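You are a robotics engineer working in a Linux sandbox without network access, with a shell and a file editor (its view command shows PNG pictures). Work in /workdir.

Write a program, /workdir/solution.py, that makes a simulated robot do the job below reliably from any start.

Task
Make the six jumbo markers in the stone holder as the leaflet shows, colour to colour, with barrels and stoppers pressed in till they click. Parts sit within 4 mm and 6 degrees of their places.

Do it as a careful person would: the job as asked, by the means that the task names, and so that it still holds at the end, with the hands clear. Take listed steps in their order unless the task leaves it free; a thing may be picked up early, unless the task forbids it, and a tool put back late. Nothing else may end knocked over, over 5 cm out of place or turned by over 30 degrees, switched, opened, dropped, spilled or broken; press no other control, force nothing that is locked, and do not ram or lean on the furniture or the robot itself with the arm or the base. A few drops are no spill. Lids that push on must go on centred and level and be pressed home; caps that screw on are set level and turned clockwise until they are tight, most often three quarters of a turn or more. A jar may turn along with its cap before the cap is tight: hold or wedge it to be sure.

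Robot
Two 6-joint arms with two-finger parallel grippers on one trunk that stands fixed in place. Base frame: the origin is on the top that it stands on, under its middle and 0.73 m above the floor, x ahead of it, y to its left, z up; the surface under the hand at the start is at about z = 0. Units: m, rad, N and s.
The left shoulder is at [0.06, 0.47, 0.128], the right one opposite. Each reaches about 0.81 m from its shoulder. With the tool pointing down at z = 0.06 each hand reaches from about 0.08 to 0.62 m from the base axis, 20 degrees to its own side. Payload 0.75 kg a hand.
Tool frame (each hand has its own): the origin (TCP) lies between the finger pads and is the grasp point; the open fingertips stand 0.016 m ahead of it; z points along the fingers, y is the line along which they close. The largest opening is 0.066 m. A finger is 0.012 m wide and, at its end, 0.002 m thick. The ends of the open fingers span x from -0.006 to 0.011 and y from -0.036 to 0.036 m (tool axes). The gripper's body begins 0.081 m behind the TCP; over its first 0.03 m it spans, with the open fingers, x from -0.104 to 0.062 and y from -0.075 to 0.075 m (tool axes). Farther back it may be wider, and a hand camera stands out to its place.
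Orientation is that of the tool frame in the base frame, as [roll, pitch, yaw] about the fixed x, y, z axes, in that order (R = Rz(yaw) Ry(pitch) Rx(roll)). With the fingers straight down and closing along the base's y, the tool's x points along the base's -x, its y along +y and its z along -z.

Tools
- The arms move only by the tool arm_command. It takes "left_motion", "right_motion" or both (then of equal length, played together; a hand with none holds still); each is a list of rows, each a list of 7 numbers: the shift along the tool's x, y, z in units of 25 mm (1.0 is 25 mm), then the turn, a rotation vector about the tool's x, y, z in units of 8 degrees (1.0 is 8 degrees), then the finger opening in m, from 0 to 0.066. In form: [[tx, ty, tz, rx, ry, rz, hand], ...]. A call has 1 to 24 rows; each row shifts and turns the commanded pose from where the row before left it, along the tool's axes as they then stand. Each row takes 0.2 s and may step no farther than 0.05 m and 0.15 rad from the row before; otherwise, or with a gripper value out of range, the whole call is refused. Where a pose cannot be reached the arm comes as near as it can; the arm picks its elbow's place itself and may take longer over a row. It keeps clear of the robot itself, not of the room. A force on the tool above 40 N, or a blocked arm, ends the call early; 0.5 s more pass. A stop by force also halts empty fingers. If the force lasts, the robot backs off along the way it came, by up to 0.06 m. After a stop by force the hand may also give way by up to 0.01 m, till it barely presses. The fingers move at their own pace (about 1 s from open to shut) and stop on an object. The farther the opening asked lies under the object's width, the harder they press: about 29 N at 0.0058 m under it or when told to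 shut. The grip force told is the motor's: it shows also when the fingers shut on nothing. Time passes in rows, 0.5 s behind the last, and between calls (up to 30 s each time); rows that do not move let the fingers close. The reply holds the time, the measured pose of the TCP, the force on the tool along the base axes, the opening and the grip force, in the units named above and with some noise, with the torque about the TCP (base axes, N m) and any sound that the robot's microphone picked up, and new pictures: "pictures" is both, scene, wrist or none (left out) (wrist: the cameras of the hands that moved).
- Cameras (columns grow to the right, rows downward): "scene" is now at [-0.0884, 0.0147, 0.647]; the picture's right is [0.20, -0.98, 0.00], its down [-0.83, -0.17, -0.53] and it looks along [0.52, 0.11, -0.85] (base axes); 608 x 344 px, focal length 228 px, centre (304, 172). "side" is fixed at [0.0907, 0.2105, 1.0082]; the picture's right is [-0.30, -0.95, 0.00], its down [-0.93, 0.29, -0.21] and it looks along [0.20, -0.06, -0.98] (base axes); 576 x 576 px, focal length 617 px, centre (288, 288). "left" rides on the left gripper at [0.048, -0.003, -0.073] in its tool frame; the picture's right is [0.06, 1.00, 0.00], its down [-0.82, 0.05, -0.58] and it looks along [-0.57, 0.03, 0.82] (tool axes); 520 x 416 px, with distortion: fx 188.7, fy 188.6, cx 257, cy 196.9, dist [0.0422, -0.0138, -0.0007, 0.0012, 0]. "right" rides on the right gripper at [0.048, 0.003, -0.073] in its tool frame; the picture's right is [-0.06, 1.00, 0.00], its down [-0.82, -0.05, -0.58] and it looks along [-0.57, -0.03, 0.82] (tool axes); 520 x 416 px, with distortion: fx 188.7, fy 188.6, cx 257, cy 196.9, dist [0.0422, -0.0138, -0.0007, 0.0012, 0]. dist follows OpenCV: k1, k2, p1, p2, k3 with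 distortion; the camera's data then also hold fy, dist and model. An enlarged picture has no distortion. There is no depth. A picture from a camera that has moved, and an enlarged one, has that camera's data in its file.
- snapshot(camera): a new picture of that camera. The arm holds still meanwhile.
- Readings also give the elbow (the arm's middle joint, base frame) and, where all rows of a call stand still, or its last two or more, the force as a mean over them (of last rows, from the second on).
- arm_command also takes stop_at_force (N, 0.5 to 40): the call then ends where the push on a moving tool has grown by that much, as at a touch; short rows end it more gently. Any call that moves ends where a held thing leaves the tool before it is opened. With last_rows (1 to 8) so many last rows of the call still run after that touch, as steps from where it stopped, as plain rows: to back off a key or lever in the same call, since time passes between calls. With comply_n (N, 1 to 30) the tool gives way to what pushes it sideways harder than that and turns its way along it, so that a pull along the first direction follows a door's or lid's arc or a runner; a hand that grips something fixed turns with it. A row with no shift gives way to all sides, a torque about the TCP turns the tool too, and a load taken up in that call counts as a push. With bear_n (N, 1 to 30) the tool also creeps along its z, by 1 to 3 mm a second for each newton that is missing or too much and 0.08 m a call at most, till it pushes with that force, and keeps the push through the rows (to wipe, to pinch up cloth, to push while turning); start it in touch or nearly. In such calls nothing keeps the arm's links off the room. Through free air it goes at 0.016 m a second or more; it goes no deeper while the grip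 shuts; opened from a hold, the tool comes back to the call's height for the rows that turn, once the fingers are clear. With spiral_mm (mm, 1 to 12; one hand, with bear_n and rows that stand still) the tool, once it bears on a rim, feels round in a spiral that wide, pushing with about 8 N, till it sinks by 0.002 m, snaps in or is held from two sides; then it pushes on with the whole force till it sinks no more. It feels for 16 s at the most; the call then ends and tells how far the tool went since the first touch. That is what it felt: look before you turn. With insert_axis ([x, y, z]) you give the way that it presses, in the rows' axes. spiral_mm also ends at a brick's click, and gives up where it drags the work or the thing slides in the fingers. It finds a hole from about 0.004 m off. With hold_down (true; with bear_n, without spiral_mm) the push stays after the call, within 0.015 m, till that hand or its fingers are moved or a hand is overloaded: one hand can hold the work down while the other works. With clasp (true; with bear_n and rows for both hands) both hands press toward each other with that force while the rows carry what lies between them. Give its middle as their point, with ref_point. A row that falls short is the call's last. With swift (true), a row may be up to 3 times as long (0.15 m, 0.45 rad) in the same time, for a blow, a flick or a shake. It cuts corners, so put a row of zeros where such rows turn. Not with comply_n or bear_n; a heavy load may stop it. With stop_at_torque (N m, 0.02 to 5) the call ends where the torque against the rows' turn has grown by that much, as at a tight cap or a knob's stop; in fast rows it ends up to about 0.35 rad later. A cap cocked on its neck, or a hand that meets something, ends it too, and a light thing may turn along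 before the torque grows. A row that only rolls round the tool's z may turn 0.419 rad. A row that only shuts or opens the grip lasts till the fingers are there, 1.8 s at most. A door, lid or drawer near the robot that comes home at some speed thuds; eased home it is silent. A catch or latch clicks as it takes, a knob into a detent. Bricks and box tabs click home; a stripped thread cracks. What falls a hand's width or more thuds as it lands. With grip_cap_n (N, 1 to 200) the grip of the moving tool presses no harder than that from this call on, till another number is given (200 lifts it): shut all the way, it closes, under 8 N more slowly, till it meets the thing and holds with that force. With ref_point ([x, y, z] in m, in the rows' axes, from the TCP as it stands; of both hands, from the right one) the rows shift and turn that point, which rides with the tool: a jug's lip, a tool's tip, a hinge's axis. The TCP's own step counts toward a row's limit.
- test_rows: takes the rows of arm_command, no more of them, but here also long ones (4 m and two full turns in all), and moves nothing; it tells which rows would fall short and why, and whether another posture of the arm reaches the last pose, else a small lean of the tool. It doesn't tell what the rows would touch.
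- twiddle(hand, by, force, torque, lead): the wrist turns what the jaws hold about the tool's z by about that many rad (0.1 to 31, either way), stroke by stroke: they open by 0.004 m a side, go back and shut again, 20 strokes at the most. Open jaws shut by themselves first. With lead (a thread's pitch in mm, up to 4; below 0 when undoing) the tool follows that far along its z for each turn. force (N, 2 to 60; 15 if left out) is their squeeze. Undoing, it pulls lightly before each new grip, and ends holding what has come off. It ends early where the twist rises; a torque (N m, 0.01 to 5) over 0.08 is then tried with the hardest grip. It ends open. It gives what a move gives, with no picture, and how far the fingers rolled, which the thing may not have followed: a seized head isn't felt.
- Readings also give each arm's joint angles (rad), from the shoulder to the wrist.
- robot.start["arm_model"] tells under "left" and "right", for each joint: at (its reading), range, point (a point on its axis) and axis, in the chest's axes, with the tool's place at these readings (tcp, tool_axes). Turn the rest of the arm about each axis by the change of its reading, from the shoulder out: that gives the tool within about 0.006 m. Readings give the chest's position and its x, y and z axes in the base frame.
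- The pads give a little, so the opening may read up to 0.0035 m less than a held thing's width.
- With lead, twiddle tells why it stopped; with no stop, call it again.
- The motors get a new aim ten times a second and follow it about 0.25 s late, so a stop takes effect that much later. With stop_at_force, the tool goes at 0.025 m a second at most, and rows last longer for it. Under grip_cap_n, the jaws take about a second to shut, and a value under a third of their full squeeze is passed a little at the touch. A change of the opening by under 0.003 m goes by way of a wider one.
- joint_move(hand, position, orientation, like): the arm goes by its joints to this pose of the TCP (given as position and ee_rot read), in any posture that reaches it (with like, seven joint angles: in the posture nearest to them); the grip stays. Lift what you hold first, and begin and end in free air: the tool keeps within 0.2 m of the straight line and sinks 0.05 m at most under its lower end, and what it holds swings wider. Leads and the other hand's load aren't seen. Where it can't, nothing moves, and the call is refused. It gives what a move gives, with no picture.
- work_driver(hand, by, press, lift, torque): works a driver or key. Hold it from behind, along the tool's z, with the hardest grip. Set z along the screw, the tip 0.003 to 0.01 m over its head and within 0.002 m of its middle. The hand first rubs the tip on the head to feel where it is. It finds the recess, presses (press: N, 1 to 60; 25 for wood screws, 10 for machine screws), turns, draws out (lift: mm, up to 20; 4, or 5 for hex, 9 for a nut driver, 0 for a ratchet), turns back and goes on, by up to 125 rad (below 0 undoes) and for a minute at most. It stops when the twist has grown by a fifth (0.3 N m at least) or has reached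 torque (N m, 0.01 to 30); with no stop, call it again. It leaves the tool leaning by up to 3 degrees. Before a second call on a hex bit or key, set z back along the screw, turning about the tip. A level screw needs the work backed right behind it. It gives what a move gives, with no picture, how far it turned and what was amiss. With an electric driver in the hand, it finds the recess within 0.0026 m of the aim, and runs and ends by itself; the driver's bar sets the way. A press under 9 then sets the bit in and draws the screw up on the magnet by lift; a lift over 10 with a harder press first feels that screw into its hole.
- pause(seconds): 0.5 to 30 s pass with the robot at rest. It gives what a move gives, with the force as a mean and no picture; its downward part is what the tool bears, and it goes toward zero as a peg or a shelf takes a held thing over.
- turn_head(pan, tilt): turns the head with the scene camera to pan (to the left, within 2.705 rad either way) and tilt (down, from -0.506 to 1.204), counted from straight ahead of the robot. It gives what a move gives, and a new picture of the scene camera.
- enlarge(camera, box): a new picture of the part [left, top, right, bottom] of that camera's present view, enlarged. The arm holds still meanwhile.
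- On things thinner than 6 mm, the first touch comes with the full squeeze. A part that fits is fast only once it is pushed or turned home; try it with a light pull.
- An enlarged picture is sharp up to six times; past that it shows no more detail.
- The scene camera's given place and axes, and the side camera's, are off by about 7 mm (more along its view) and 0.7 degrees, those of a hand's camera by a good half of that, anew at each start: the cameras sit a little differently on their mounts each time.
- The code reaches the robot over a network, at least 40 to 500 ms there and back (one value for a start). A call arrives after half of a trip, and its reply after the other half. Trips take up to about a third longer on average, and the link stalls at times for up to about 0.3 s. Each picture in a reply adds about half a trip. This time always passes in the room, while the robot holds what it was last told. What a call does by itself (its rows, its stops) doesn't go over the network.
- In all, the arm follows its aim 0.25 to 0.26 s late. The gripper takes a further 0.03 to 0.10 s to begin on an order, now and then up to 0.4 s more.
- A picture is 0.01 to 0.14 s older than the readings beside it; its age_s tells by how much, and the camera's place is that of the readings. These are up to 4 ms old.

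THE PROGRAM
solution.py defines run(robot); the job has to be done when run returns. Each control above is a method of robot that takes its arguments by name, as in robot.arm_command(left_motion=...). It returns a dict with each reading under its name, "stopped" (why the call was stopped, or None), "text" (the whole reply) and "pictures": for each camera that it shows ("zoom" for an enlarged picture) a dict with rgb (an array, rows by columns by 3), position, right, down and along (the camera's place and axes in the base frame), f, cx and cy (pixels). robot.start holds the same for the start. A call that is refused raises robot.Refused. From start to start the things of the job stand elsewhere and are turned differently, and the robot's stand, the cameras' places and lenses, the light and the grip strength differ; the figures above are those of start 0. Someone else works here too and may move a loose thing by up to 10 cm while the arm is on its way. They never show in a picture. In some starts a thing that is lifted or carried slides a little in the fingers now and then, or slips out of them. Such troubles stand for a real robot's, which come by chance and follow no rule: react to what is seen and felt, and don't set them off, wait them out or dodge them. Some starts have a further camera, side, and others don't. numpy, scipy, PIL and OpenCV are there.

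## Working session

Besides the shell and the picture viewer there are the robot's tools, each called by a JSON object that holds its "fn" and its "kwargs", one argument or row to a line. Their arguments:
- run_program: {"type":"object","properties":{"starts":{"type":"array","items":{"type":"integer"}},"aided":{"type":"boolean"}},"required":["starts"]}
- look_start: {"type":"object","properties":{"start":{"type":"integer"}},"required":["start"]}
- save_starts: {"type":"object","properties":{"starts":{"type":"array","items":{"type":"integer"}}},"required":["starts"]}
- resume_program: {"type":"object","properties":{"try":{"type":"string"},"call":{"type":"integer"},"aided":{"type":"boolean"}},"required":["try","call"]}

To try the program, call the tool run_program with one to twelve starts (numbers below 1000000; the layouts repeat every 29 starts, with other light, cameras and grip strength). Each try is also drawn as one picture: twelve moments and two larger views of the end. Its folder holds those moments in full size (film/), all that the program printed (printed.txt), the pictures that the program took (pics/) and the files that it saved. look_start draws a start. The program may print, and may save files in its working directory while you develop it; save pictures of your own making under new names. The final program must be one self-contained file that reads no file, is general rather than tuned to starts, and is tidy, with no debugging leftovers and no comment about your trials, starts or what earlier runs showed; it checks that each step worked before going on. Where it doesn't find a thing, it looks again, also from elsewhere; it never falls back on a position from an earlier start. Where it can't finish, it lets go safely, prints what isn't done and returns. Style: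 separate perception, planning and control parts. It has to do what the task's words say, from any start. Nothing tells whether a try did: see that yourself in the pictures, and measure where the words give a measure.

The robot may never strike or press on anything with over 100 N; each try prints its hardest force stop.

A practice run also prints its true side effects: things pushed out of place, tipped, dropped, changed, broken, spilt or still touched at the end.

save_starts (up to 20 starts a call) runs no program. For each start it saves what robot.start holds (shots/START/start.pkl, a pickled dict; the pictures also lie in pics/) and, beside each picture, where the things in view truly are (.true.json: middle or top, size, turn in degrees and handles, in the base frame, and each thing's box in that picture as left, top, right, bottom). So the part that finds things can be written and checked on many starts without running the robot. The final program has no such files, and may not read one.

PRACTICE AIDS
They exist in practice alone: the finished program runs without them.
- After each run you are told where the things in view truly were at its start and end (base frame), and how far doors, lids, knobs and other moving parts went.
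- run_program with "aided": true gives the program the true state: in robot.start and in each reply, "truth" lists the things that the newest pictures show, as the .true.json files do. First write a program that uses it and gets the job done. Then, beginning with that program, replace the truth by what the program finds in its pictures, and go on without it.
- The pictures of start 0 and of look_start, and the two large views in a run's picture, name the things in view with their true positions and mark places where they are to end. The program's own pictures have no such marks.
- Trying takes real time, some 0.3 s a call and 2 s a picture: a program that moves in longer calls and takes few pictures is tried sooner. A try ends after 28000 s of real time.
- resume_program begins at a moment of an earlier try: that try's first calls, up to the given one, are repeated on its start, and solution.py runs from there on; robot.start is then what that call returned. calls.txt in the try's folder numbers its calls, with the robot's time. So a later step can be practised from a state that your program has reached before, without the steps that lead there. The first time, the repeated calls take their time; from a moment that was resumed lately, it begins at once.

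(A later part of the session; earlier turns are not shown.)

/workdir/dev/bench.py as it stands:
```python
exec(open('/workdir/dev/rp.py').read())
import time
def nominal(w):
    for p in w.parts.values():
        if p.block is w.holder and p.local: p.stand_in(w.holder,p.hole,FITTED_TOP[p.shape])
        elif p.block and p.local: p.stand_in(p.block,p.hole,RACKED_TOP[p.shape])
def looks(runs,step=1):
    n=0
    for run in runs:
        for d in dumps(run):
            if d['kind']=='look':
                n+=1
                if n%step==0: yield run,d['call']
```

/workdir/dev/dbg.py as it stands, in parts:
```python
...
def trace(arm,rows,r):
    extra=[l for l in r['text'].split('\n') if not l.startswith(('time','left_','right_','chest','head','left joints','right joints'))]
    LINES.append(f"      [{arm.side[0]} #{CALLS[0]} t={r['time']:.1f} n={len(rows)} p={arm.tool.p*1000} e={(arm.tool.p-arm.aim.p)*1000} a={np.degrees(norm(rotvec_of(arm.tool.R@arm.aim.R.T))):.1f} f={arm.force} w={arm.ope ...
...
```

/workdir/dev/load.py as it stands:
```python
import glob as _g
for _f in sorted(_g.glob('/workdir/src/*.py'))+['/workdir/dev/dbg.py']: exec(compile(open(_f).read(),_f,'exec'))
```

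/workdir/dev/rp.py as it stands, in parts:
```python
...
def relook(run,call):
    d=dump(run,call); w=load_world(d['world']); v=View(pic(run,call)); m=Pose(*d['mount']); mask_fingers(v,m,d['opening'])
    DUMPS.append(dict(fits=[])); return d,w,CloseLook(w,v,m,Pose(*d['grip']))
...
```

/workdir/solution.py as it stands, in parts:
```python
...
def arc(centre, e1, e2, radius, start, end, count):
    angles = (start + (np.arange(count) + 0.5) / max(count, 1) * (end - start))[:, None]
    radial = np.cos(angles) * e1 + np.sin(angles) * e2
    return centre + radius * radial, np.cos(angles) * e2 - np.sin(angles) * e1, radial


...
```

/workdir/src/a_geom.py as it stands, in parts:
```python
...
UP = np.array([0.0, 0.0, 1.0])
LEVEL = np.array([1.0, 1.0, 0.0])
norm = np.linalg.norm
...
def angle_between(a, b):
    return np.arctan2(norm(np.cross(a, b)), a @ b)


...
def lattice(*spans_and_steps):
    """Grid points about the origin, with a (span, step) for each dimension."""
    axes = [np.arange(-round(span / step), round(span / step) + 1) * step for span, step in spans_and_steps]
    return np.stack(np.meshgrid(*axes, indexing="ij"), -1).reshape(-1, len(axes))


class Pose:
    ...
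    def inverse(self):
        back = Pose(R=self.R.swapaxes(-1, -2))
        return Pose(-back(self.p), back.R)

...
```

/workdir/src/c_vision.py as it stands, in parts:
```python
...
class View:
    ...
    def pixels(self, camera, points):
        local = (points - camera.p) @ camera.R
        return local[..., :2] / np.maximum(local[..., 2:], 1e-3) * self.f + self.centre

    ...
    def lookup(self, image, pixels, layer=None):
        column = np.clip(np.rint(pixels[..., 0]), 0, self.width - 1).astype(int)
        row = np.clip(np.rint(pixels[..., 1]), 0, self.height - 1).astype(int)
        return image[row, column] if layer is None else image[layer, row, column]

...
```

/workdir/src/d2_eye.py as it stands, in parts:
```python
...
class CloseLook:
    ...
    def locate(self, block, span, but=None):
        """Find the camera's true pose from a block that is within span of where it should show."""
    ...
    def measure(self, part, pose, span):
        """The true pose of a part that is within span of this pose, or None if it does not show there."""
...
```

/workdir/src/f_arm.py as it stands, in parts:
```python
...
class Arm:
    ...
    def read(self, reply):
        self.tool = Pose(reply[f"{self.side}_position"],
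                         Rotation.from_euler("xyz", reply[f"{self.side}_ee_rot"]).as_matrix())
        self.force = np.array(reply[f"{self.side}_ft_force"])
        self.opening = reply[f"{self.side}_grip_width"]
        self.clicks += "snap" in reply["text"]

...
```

```bash
cd /workdir; cat > /tmp/c1.py <<'E'
import re,numpy as np
for s in range(4):
    last={}; out=[]; span=None; blk=None
    for l in open(f'runs/016_start{s}/trace.txt'):
        if 'LOOK' in l: span=float(l.split()[-1])
        if l.startswith('    locate'): blk=l.split()[1]
        if l.startswith('  offset'):
            side=l.split()[1]; v=np.array([float(x) for x in re.findall(r'-?\d+\.\d*',l)])
            if side in last: out.append((span,np.linalg.norm(v[:3]-last[side][:3]),np.linalg.norm(v[3:]-last[side][3:]),np.linalg.norm(v[:3]),np.linalg.norm(v[3:])))
            else: print(s,side,'first',v)
            last[side]=v
    o=np.array(out)
    for sp in (0.04,0.012,0.006,0.004):
        m=o[o[:,0]==sp]; print('  ',sp,len(m),'jump mm',np.percentile(m[:,1],[50,90,100]).round(1),'deg',np.percentile(m[:,2],[50,90,100]).round(1),'abs',m[:,3].max().round(1),m[:,4].max().round(1))
E
python3 /tmp/c1.py; cat dev/feas.py; cat dev/sub.py; cat /tmp/b9.py
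```

```text
0 left first [ 3.91 -1.5  -0.15  0.31 -0.76 -0.84]
0 right first [  6.25 -11.67  -1.46   0.47   0.62  -0.44]
   0.04 38 jump mm [ 4.9  6.7 10.8] deg [0.9 2.8 5.5] abs 16.1 4.6
   0.012 53 jump mm [0.6 2.7 5.3] deg [0.2 0.6 1.5] abs 15.5 4.8
   0.006 14 jump mm [0.5 0.8 1.4] deg [0.1 0.2 0.4] abs 15.3 5.1
   0.004 20 jump mm [0.8 2.5 3.2] deg [0.1 0.4 0.5] abs 13.5 2.8
1 left first [ 5.54  2.6   0.01 -1.85 -0.51 -0.65]
   0.04 11 jump mm [3.  3.8 6.1] deg [1.4 3.5 4. ] abs 6.6 2.8
   0.012 15 jump mm [0.9 1.8 2.6] deg [0.2 0.6 1. ] abs 6.4 2.6
   0.006 4 jump mm [0.6 0.8 0.8] deg [0.2 0.3 0.3] abs 6.2 2.1
   0.004 7 jump mm [0.4 0.8 0.9] deg [0.2 0.3 0.4] abs 5.5 2.5
2 left first [-1.6   8.88  0.74  2.27 -0.96 -1.43]
2 right first [-0.51  0.59  1.01  0.4  -0.6   2.26]
   0.04 30 jump mm [ 5.2  8.9 10.6] deg [1.4 2.7 3.1] abs 12.6 3.7
   0.012 50 jump mm [0.8 3.2 5.3] deg [0.3 0.9 1.5] abs 14.5 4.4
   0.006 13 jump mm [0.7 0.9 4.8] deg [0.2 0.3 0.4] abs 10.8 3.2
   0.004 19 jump mm [1.  2.4 4.1] deg [0.3 0.5 0.5] abs 12.7 3.9
3 left first [ 9.16  0.64 -0.39  1.16  0.45  1.77]
3 right first [11.61 -5.23  2.77  1.47 -1.45  1.58]
   0.04 28 jump mm [ 4.8 10.7 12.6] deg [1.6 4.3 5.2] abs 17.3 3.8
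   0.012 47 jump mm [1.3 2.7 5. ] deg [0.3 0.9 2.1] abs 17.3 4.0
   0.006 12 jump mm [1.2 1.5 2. ] deg [0.2 0.3 2. ] abs 16.7 3.7
   0.004 17 jump mm [0.9 1.6 2.4] deg [0.3 0.7 1. ] abs 14.1 3.3
exec(open('/workdir/dev/load.py').read())
import sys,time
links={'left':Linkage(np.array([0.06,0.47,0.128])),'right':Linkage(np.array([0.06,-0.47,0.128]))}
for s in map(int,sys.argv[1:]):
    T=saved_truth(s); w=truth_world(T); w.bare_spots=np.c_[lattice((0.14,0.02),(0.26,0.02))+[0.28,0.02],np.zeros(15*27)]
    for t in T:
        if t['tilt']>45:
            c=COLOURS.index(t['name'].split()[0]); a=np.radians(t['yaw']); w.parts[STOPPER,c].put(resting(STOPPER,np.r_[t['centre'][:2],0],np.array([np.cos(a),np.sin(a),0])))
    P=Planner(w,links); out=[]; t0=time.time()
    for shape in (BARREL,CORE,STOPPER):
        for c in range(6):
            part=w.parts[shape,c]
            if not part.local: continue
            for k in range(3):
                try: m=P.plan(part,{'left':[],'right':[]})
                except Trouble: out.append('XXX'); break
                ih=m.grip.inverse()@part.pose
                out.append(f"{m.side[0]}{np.degrees(slant_of(ih)):.0f}{'d' if pinch_of(ih)>.025 else ''}:{m.cost:.1f}"+('' if m.seat.host else '>'))
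                part.put(m.seat.pose,m.seat.block,m.seat.hole)
                if m.seat.host: part.stand_in(w.holder,c,FITTED_TOP[shape]); break
            if shape is CORE: part.put(None)
        out.append('|')
    print(s,' '.join(out),f'{time.time()-t0:.0f}s',flush=True)
def sub(path, old, new, count=1):
    path='/workdir/src/'+path if not path.startswith('/') else path
    s=open(path).read(); assert old in s, (path, old); open(path,'w').write(s.replace(old,new,count))
def between(path, a, b, new):
    path='/workdir/src/'+path if not path.startswith('/') else path
    s=open(path).read(); i=s.index(a); j=s.index(b,i) if b else len(s); open(path,'w').write(s[:i]+new+s[j:])
exec(open('/workdir/dev/bench.py').read())
import re
ims=[]
for r in (0,3):
    run=f'016_start{r}'; T=open(f'/workdir/runs/{run}/trace.txt').read().split('\n'); calls=[]
    for i,l in enumerate(T):
        m=re.match(r'  LOOK #(\d+)',l)
        if m: calls.append(int(m[1]))
        m=re.match(r'  SEATED (\w+) (barrel|ink core)',l)
        if m:
            d,w,L=relook(run,calls[-1]); nominal(w); L.locate(w.holder,.012); b=w.named[m[1]+' barrel']; p=L.measure(b,b.pose,.004) or b.pose
            u=L.view.pixels(L.camera,p.p).astype(int); x0,y0=max(u[0]-45,0),max(u[1]-45,0); K=3
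            im=cv2.resize((np.clip(L.view.rgb[y0:y0+90,x0:x0+90],0,1)**.6*255).astype(np.uint8),None,fx=K,fy=K,interpolation=cv2.INTER_CUBIC)
            for q in L.view.pixels(L.camera,arc(p(-.011*UP),p.R[:,0],p.R[:,1],.0052,0,6.28,16)[0]): cv2.circle(im,tuple(((q-(x0,y0)+.5)*K).astype(int)),1,(255,255,255),-1)
            ims.append((im,f'{m[2]} {np.degrees(angle_between(L.camera.p-p.p,UP)):.0f}'))
sheet(ims,6,'/tmp/see.png',1.0)
```

```bash
cd /workdir; git status 2>/dev/null | head -3; mkdir -p old/src_017pre; cp src/*.py old/src_017pre/; cat dev/load.py; cat dev/bench.py; cat dev/see.py; ls dev
```

```text
import glob as _g
for _f in sorted(_g.glob('/workdir/src/*.py'))+['/workdir/dev/dbg.py']: exec(compile(open(_f).read(),_f,'exec'))
exec(open('/workdir/dev/rp.py').read())
import time
def nominal(w):
    for p in w.parts.values():
        if p.block is w.holder and p.local: p.stand_in(w.holder,p.hole,FITTED_TOP[p.shape])
        elif p.block and p.local: p.stand_in(p.block,p.hole,RACKED_TOP[p.shape])
def looks(runs,step=1):
    n=0
    for run in runs:
        for d in dumps(run):
            if d['kind']=='look':
                n+=1
                if n%step==0: yield run,d['call']
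exec(open('/workdir/dev/rp.py').read())
# usage: see.py cols scale run:call ...
ims=[]
for a in sys.argv[3:]:
    run,call=a.split(':'); call=int(call); d=dump(run,call)
    if d['kind']=='look': ims.append((overlay(pic(run,call)['rgb'],[f for f in d['fits'] if f[0]==call]),a))
    else:
        d,w,v=resurvey(run,call); nxt=dumps(run)[dumps(run).index(d)+1:]
        ims.append((world_overlay(v,load_world(nxt[0]['world']) if nxt else w),a))
sheet(ims,int(sys.argv[1]),'/tmp/see.png',float(sys.argv[2]))
an1.py
an2.py
an3.py
an4.py
an5.py
an6.py
an7.py
an8.py
an9.py
base.py
bench.py
build.sh
cal_c.png
cal_s.png
col.py
col2.py
crops.py
dbg.py
feas.py
g1.png
g2.png
g3.png
g4.png
hand0.py
kin.py
load.py
m1.png
m2.png
mont.py
rp.py
see.py
see2.py
sub.py
sv.py
tr.sh
tsurvey.py
vis0.py
x1.py
x2.py
x3.py
```

```bash
cd /workdir; export OMP_NUM_THREADS=1 OPENBLAS_NUM_THREADS=1; cat dev/rp.py; cat > /tmp/c2.py <<'E'
exec(open('/workdir/dev/bench.py').read())
import re
def stat(L,p):
    eye=p.inverse()(L.camera.p)
    pts=lattice((0.0056,0.0004),(0.0056,0.0004),(0,1)); pts=pts[norm(pts,axis=1)<0.0056]
    below=pts+(pts-eye)*0.011/eye[2]
    r=norm(below*LEVEL,axis=1)
    rgb=L.view.lookup(L.view.smooth,L.view.pixels(L.camera,p(pts))); v=rgb.max(1)
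    lens,wall=r<0.0055,(r>0.0072)&(r<0.0105)
    rim=L.view.lookup(L.view.value,L.view.pixels(L.camera,arc(p.p,p.R[:,0],p.R[:,1],0.0082,0,6.28,24)[0]))
    f=lambda m:np.median(v[m]) if m.sum()>3 else np.nan
    return lens.sum(),wall.sum(),f(lens),f(wall),np.median(rim)
for r in (0,1,2,3):
    run=f'016_start{r}'; T=open(f'/workdir/runs/{run}/trace.txt').read().split('\n'); calls=[]
    for i,l in enumerate(T):
        m=re.match(r'  LOOK #(\d+)',l)
        if m: calls.append(int(m[1]))
        m=re.match(r'  SEATED (\w+) (barrel|ink core)',l)
        if m:
            d,w,L=relook(run,calls[-1]); nominal(w); L.locate(w.holder,.012); b=w.named[m[1]+' barrel']; p=L.measure(b,b.pose,.004) or b.pose
            n,k,a,c,rim=stat(L,p)
            print(r,f'{m[2]:9s} {m[1]:7s} {np.degrees(angle_between(L.camera.p-p.p,UP)):.0f}',n,k,f'lens {a:.3f} wall {c:.3f} rim {rim:.3f} ratio {a/c:.2f} {a/rim:.2f}')
E
python3 /tmp/c2.py | sort -k2,2 -k3,4
```

```text
exec(open('/workdir/dev/load.py').read())
import json,sys,os
def pic(run,call):
    import glob
    calls=[int(l.split()[0]) for l in open(f'/workdir/runs/{run}/calls.txt') if l.strip().endswith('enlarge')]
    files=sorted(glob.glob(f'/workdir/runs/{run}/pics/*_zoom.json'),key=lambda f:int(os.path.basename(f).split('_')[0]))
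    f=files[calls.index(call)+len(files)-len(calls)][:-5]; j=json.load(open(f+'.json')); j['rgb']=np.array(Image.open(f+'.png').convert('RGB')); return j
_D={}
def dumps(run):
    if run not in _D: _D[run]=pickle.load(open(f'/workdir/runs/{run}/dumps.pkl','rb'))
    return _D[run]
def dump(run,call): return next(d for d in dumps(run) if d['call']==call)
def overlay(rgb,fits,k=2):
    im=cv2.resize(rgb,None,fx=k,fy=k,interpolation=cv2.INTER_CUBIC)
    for _,name,px,m in fits:
        if name.startswith('held moved') and not os.environ.get('MOVED'): continue
        for u,ok in zip(px,m):
            if np.abs(u).max()<1e4: cv2.circle(im,tuple(((u+0.5)*k).astype(int)),1,(255,255,255) if ok else (255,0,255),-1)
    return im
def relook(run,call):
    d=dump(run,call); w=load_world(d['world']); v=View(pic(run,call)); m=Pose(*d['mount']); mask_fingers(v,m,d['opening'])
    DUMPS.append(dict(fits=[])); return d,w,CloseLook(w,v,m,Pose(*d['grip']))
def resurvey(run,call):
    d=dump(run,call); t=[pic(run,call-3+i) for i in range(4)]
    v=View(dict(t[0],rgb=np.vstack([np.hstack([t[0]['rgb'],t[1]['rgb']]),np.hstack([t[2]['rgb'],t[3]['rgb']])])))
    return d,load_world(d['world']),v
def sheet(ims,cols,out,scale=1.0):
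    h=max(i.shape[0] for i,_ in ims); w=max(i.shape[1] for i,_ in ims); rows=(len(ims)+cols-1)//cols
    S=np.zeros((rows*h,cols*w,3),np.uint8)
    for n,(i,t) in enumerate(ims):
        i=i.copy(); cv2.putText(i,t,(5,int(18/scale)),0,0.55/scale,(255,255,0),max(1,int(1/scale))); S[n//cols*h:n//cols*h+i.shape[0],n%cols*w:n%cols*w+i.shape[1]]=i
    Image.fromarray(cv2.resize(S,None,fx=scale,fy=scale,interpolation=cv2.INTER_AREA)).save(out)
def world_overlay(v,w,k=1.0):
    cam=v.stated; o=world_outline(v,cam,w,w.blocks()+w.located()); return draw(v,[Fit(cam,o,np.ones(len(o),bool))],k)
2 barrel    blue    29 201 226 lens 0.060 wall 0.094 rim 0.404 ratio 0.64 0.15
3 barrel    blue    30 174 221 lens 0.052 wall 0.083 rim 0.397 ratio 0.62 0.13
0 barrel    blue    32 157 227 lens 0.060 wall 0.114 rim 0.454 ratio 0.53 0.13
1 barrel    green   26 238 221 lens 0.037 wall 0.089 rim 0.298 ratio 0.42 0.13
3 barrel    green   28 215 221 lens 0.026 wall 0.041 rim 0.272 ratio 0.62 0.10
0 barrel    green   29 192 220 lens 0.038 wall 0.079 rim 0.356 ratio 0.48 0.11
2 barrel    green   29 208 221 lens 0.031 wall 0.058 rim 0.327 ratio 0.53 0.09
2 barrel    orange  27 202 225 lens 0.113 wall 0.159 rim 0.634 ratio 0.71 0.18
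1 barrel    orange  28 198 225 lens 0.117 wall 0.163 rim 0.626 ratio 0.72 0.19
0 barrel    orange  30 172 220 lens 0.116 wall 0.187 rim 0.654 ratio 0.62 0.18
3 barrel    orange  31 172 224 lens 0.084 wall 0.114 rim 0.518 ratio 0.73 0.16
0 barrel    purple  31 175 225 lens 0.035 wall 0.079 rim 0.380 ratio 0.45 0.09
3 barrel    purple  31 167 220 lens 0.016 wall 0.032 rim 0.275 ratio 0.51 0.06
2 barrel    purple  36 111 213 lens 0.016 wall 0.042 rim 0.302 ratio 0.39 0.05
3 barrel    red     31 173 218 lens 0.064 wall 0.091 rim 0.459 ratio 0.71 0.14
2 barrel    red     32 144 222 lens 0.053 wall 0.097 rim 0.496 ratio 0.54 0.11
1 barrel    red     33 152 217 lens 0.062 wall 0.110 rim 0.494 ratio 0.56 0.12
0 barrel    red     36 98 217 lens 0.090 wall 0.131 rim 0.645 ratio 0.68 0.14
1 barrel    yellow  28 203 230 lens 0.102 wall 0.146 rim 0.528 ratio 0.70 0.19
0 barrel    yellow  29 186 220 lens 0.104 wall 0.166 rim 0.601 ratio 0.63 0.17
2 barrel    yellow  29 192 222 lens 0.088 wall 0.134 rim 0.531 ratio 0.66 0.17
3 barrel    yellow  32 146 217 lens 0.063 wall 0.099 rim 0.494 ratio 0.64 0.13
0 ink core  blue    33 136 228 lens 0.153 wall 0.124 rim 0.510 ratio 1.23 0.30
2 ink core  blue    30 191 226 lens 0.099 wall 0.090 rim 0.396 ratio 1.10 0.25
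3 ink core  blue    33 153 226 lens 0.141 wall 0.118 rim 0.393 ratio 1.19 0.36
0 ink core  green   38 84 211 lens 0.055 wall 0.075 rim 0.419 ratio 0.73 0.13
2 ink core  green   35 112 225 lens 0.061 wall 0.048 rim 0.344 ratio 1.28 0.18
3 ink core  green   34 134 224 lens 0.095 wall 0.063 rim 0.304 ratio 1.52 0.31
0 ink core  orange  35 123 228 lens 0.317 wall 0.175 rim 0.872 ratio 1.81 0.36
2 ink core  orange  35 119 226 lens 0.139 wall 0.098 rim 0.530 ratio 1.41 0.26
3 ink core  orange  43 28 185 lens 0.208 wall 0.145 rim 0.666 ratio 1.44 0.31
0 ink core  purple  34 147 221 lens 0.094 wall 0.086 rim 0.416 ratio 1.09 0.23
2 ink core  purple  30 188 228 lens 0.075 wall 0.065 rim 0.330 ratio 1.15 0.23
3 ink core  purple  30 184 226 lens 0.120 wall 0.039 rim 0.362 ratio 3.07 0.33
0 ink core  red     36 113 218 lens 0.242 wall 0.124 rim 0.702 ratio 1.96 0.34
2 ink core  red     45 0 146 lens nan wall 0.045 rim 0.451 ratio nan nan
3 ink core  red     41 52 198 lens 0.190 wall 0.098 rim 0.526 ratio 1.94 0.36
0 ink core  yellow  36 104 215 lens 0.237 wall 0.174 rim 0.874 ratio 1.36 0.27
2 ink core  yellow  36 103 223 lens 0.173 wall 0.120 rim 0.610 ratio 1.45 0.28
3 ink core  yellow  28 205 226 lens 0.239 wall 0.123 rim 0.655 ratio 1.94 0.36
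```

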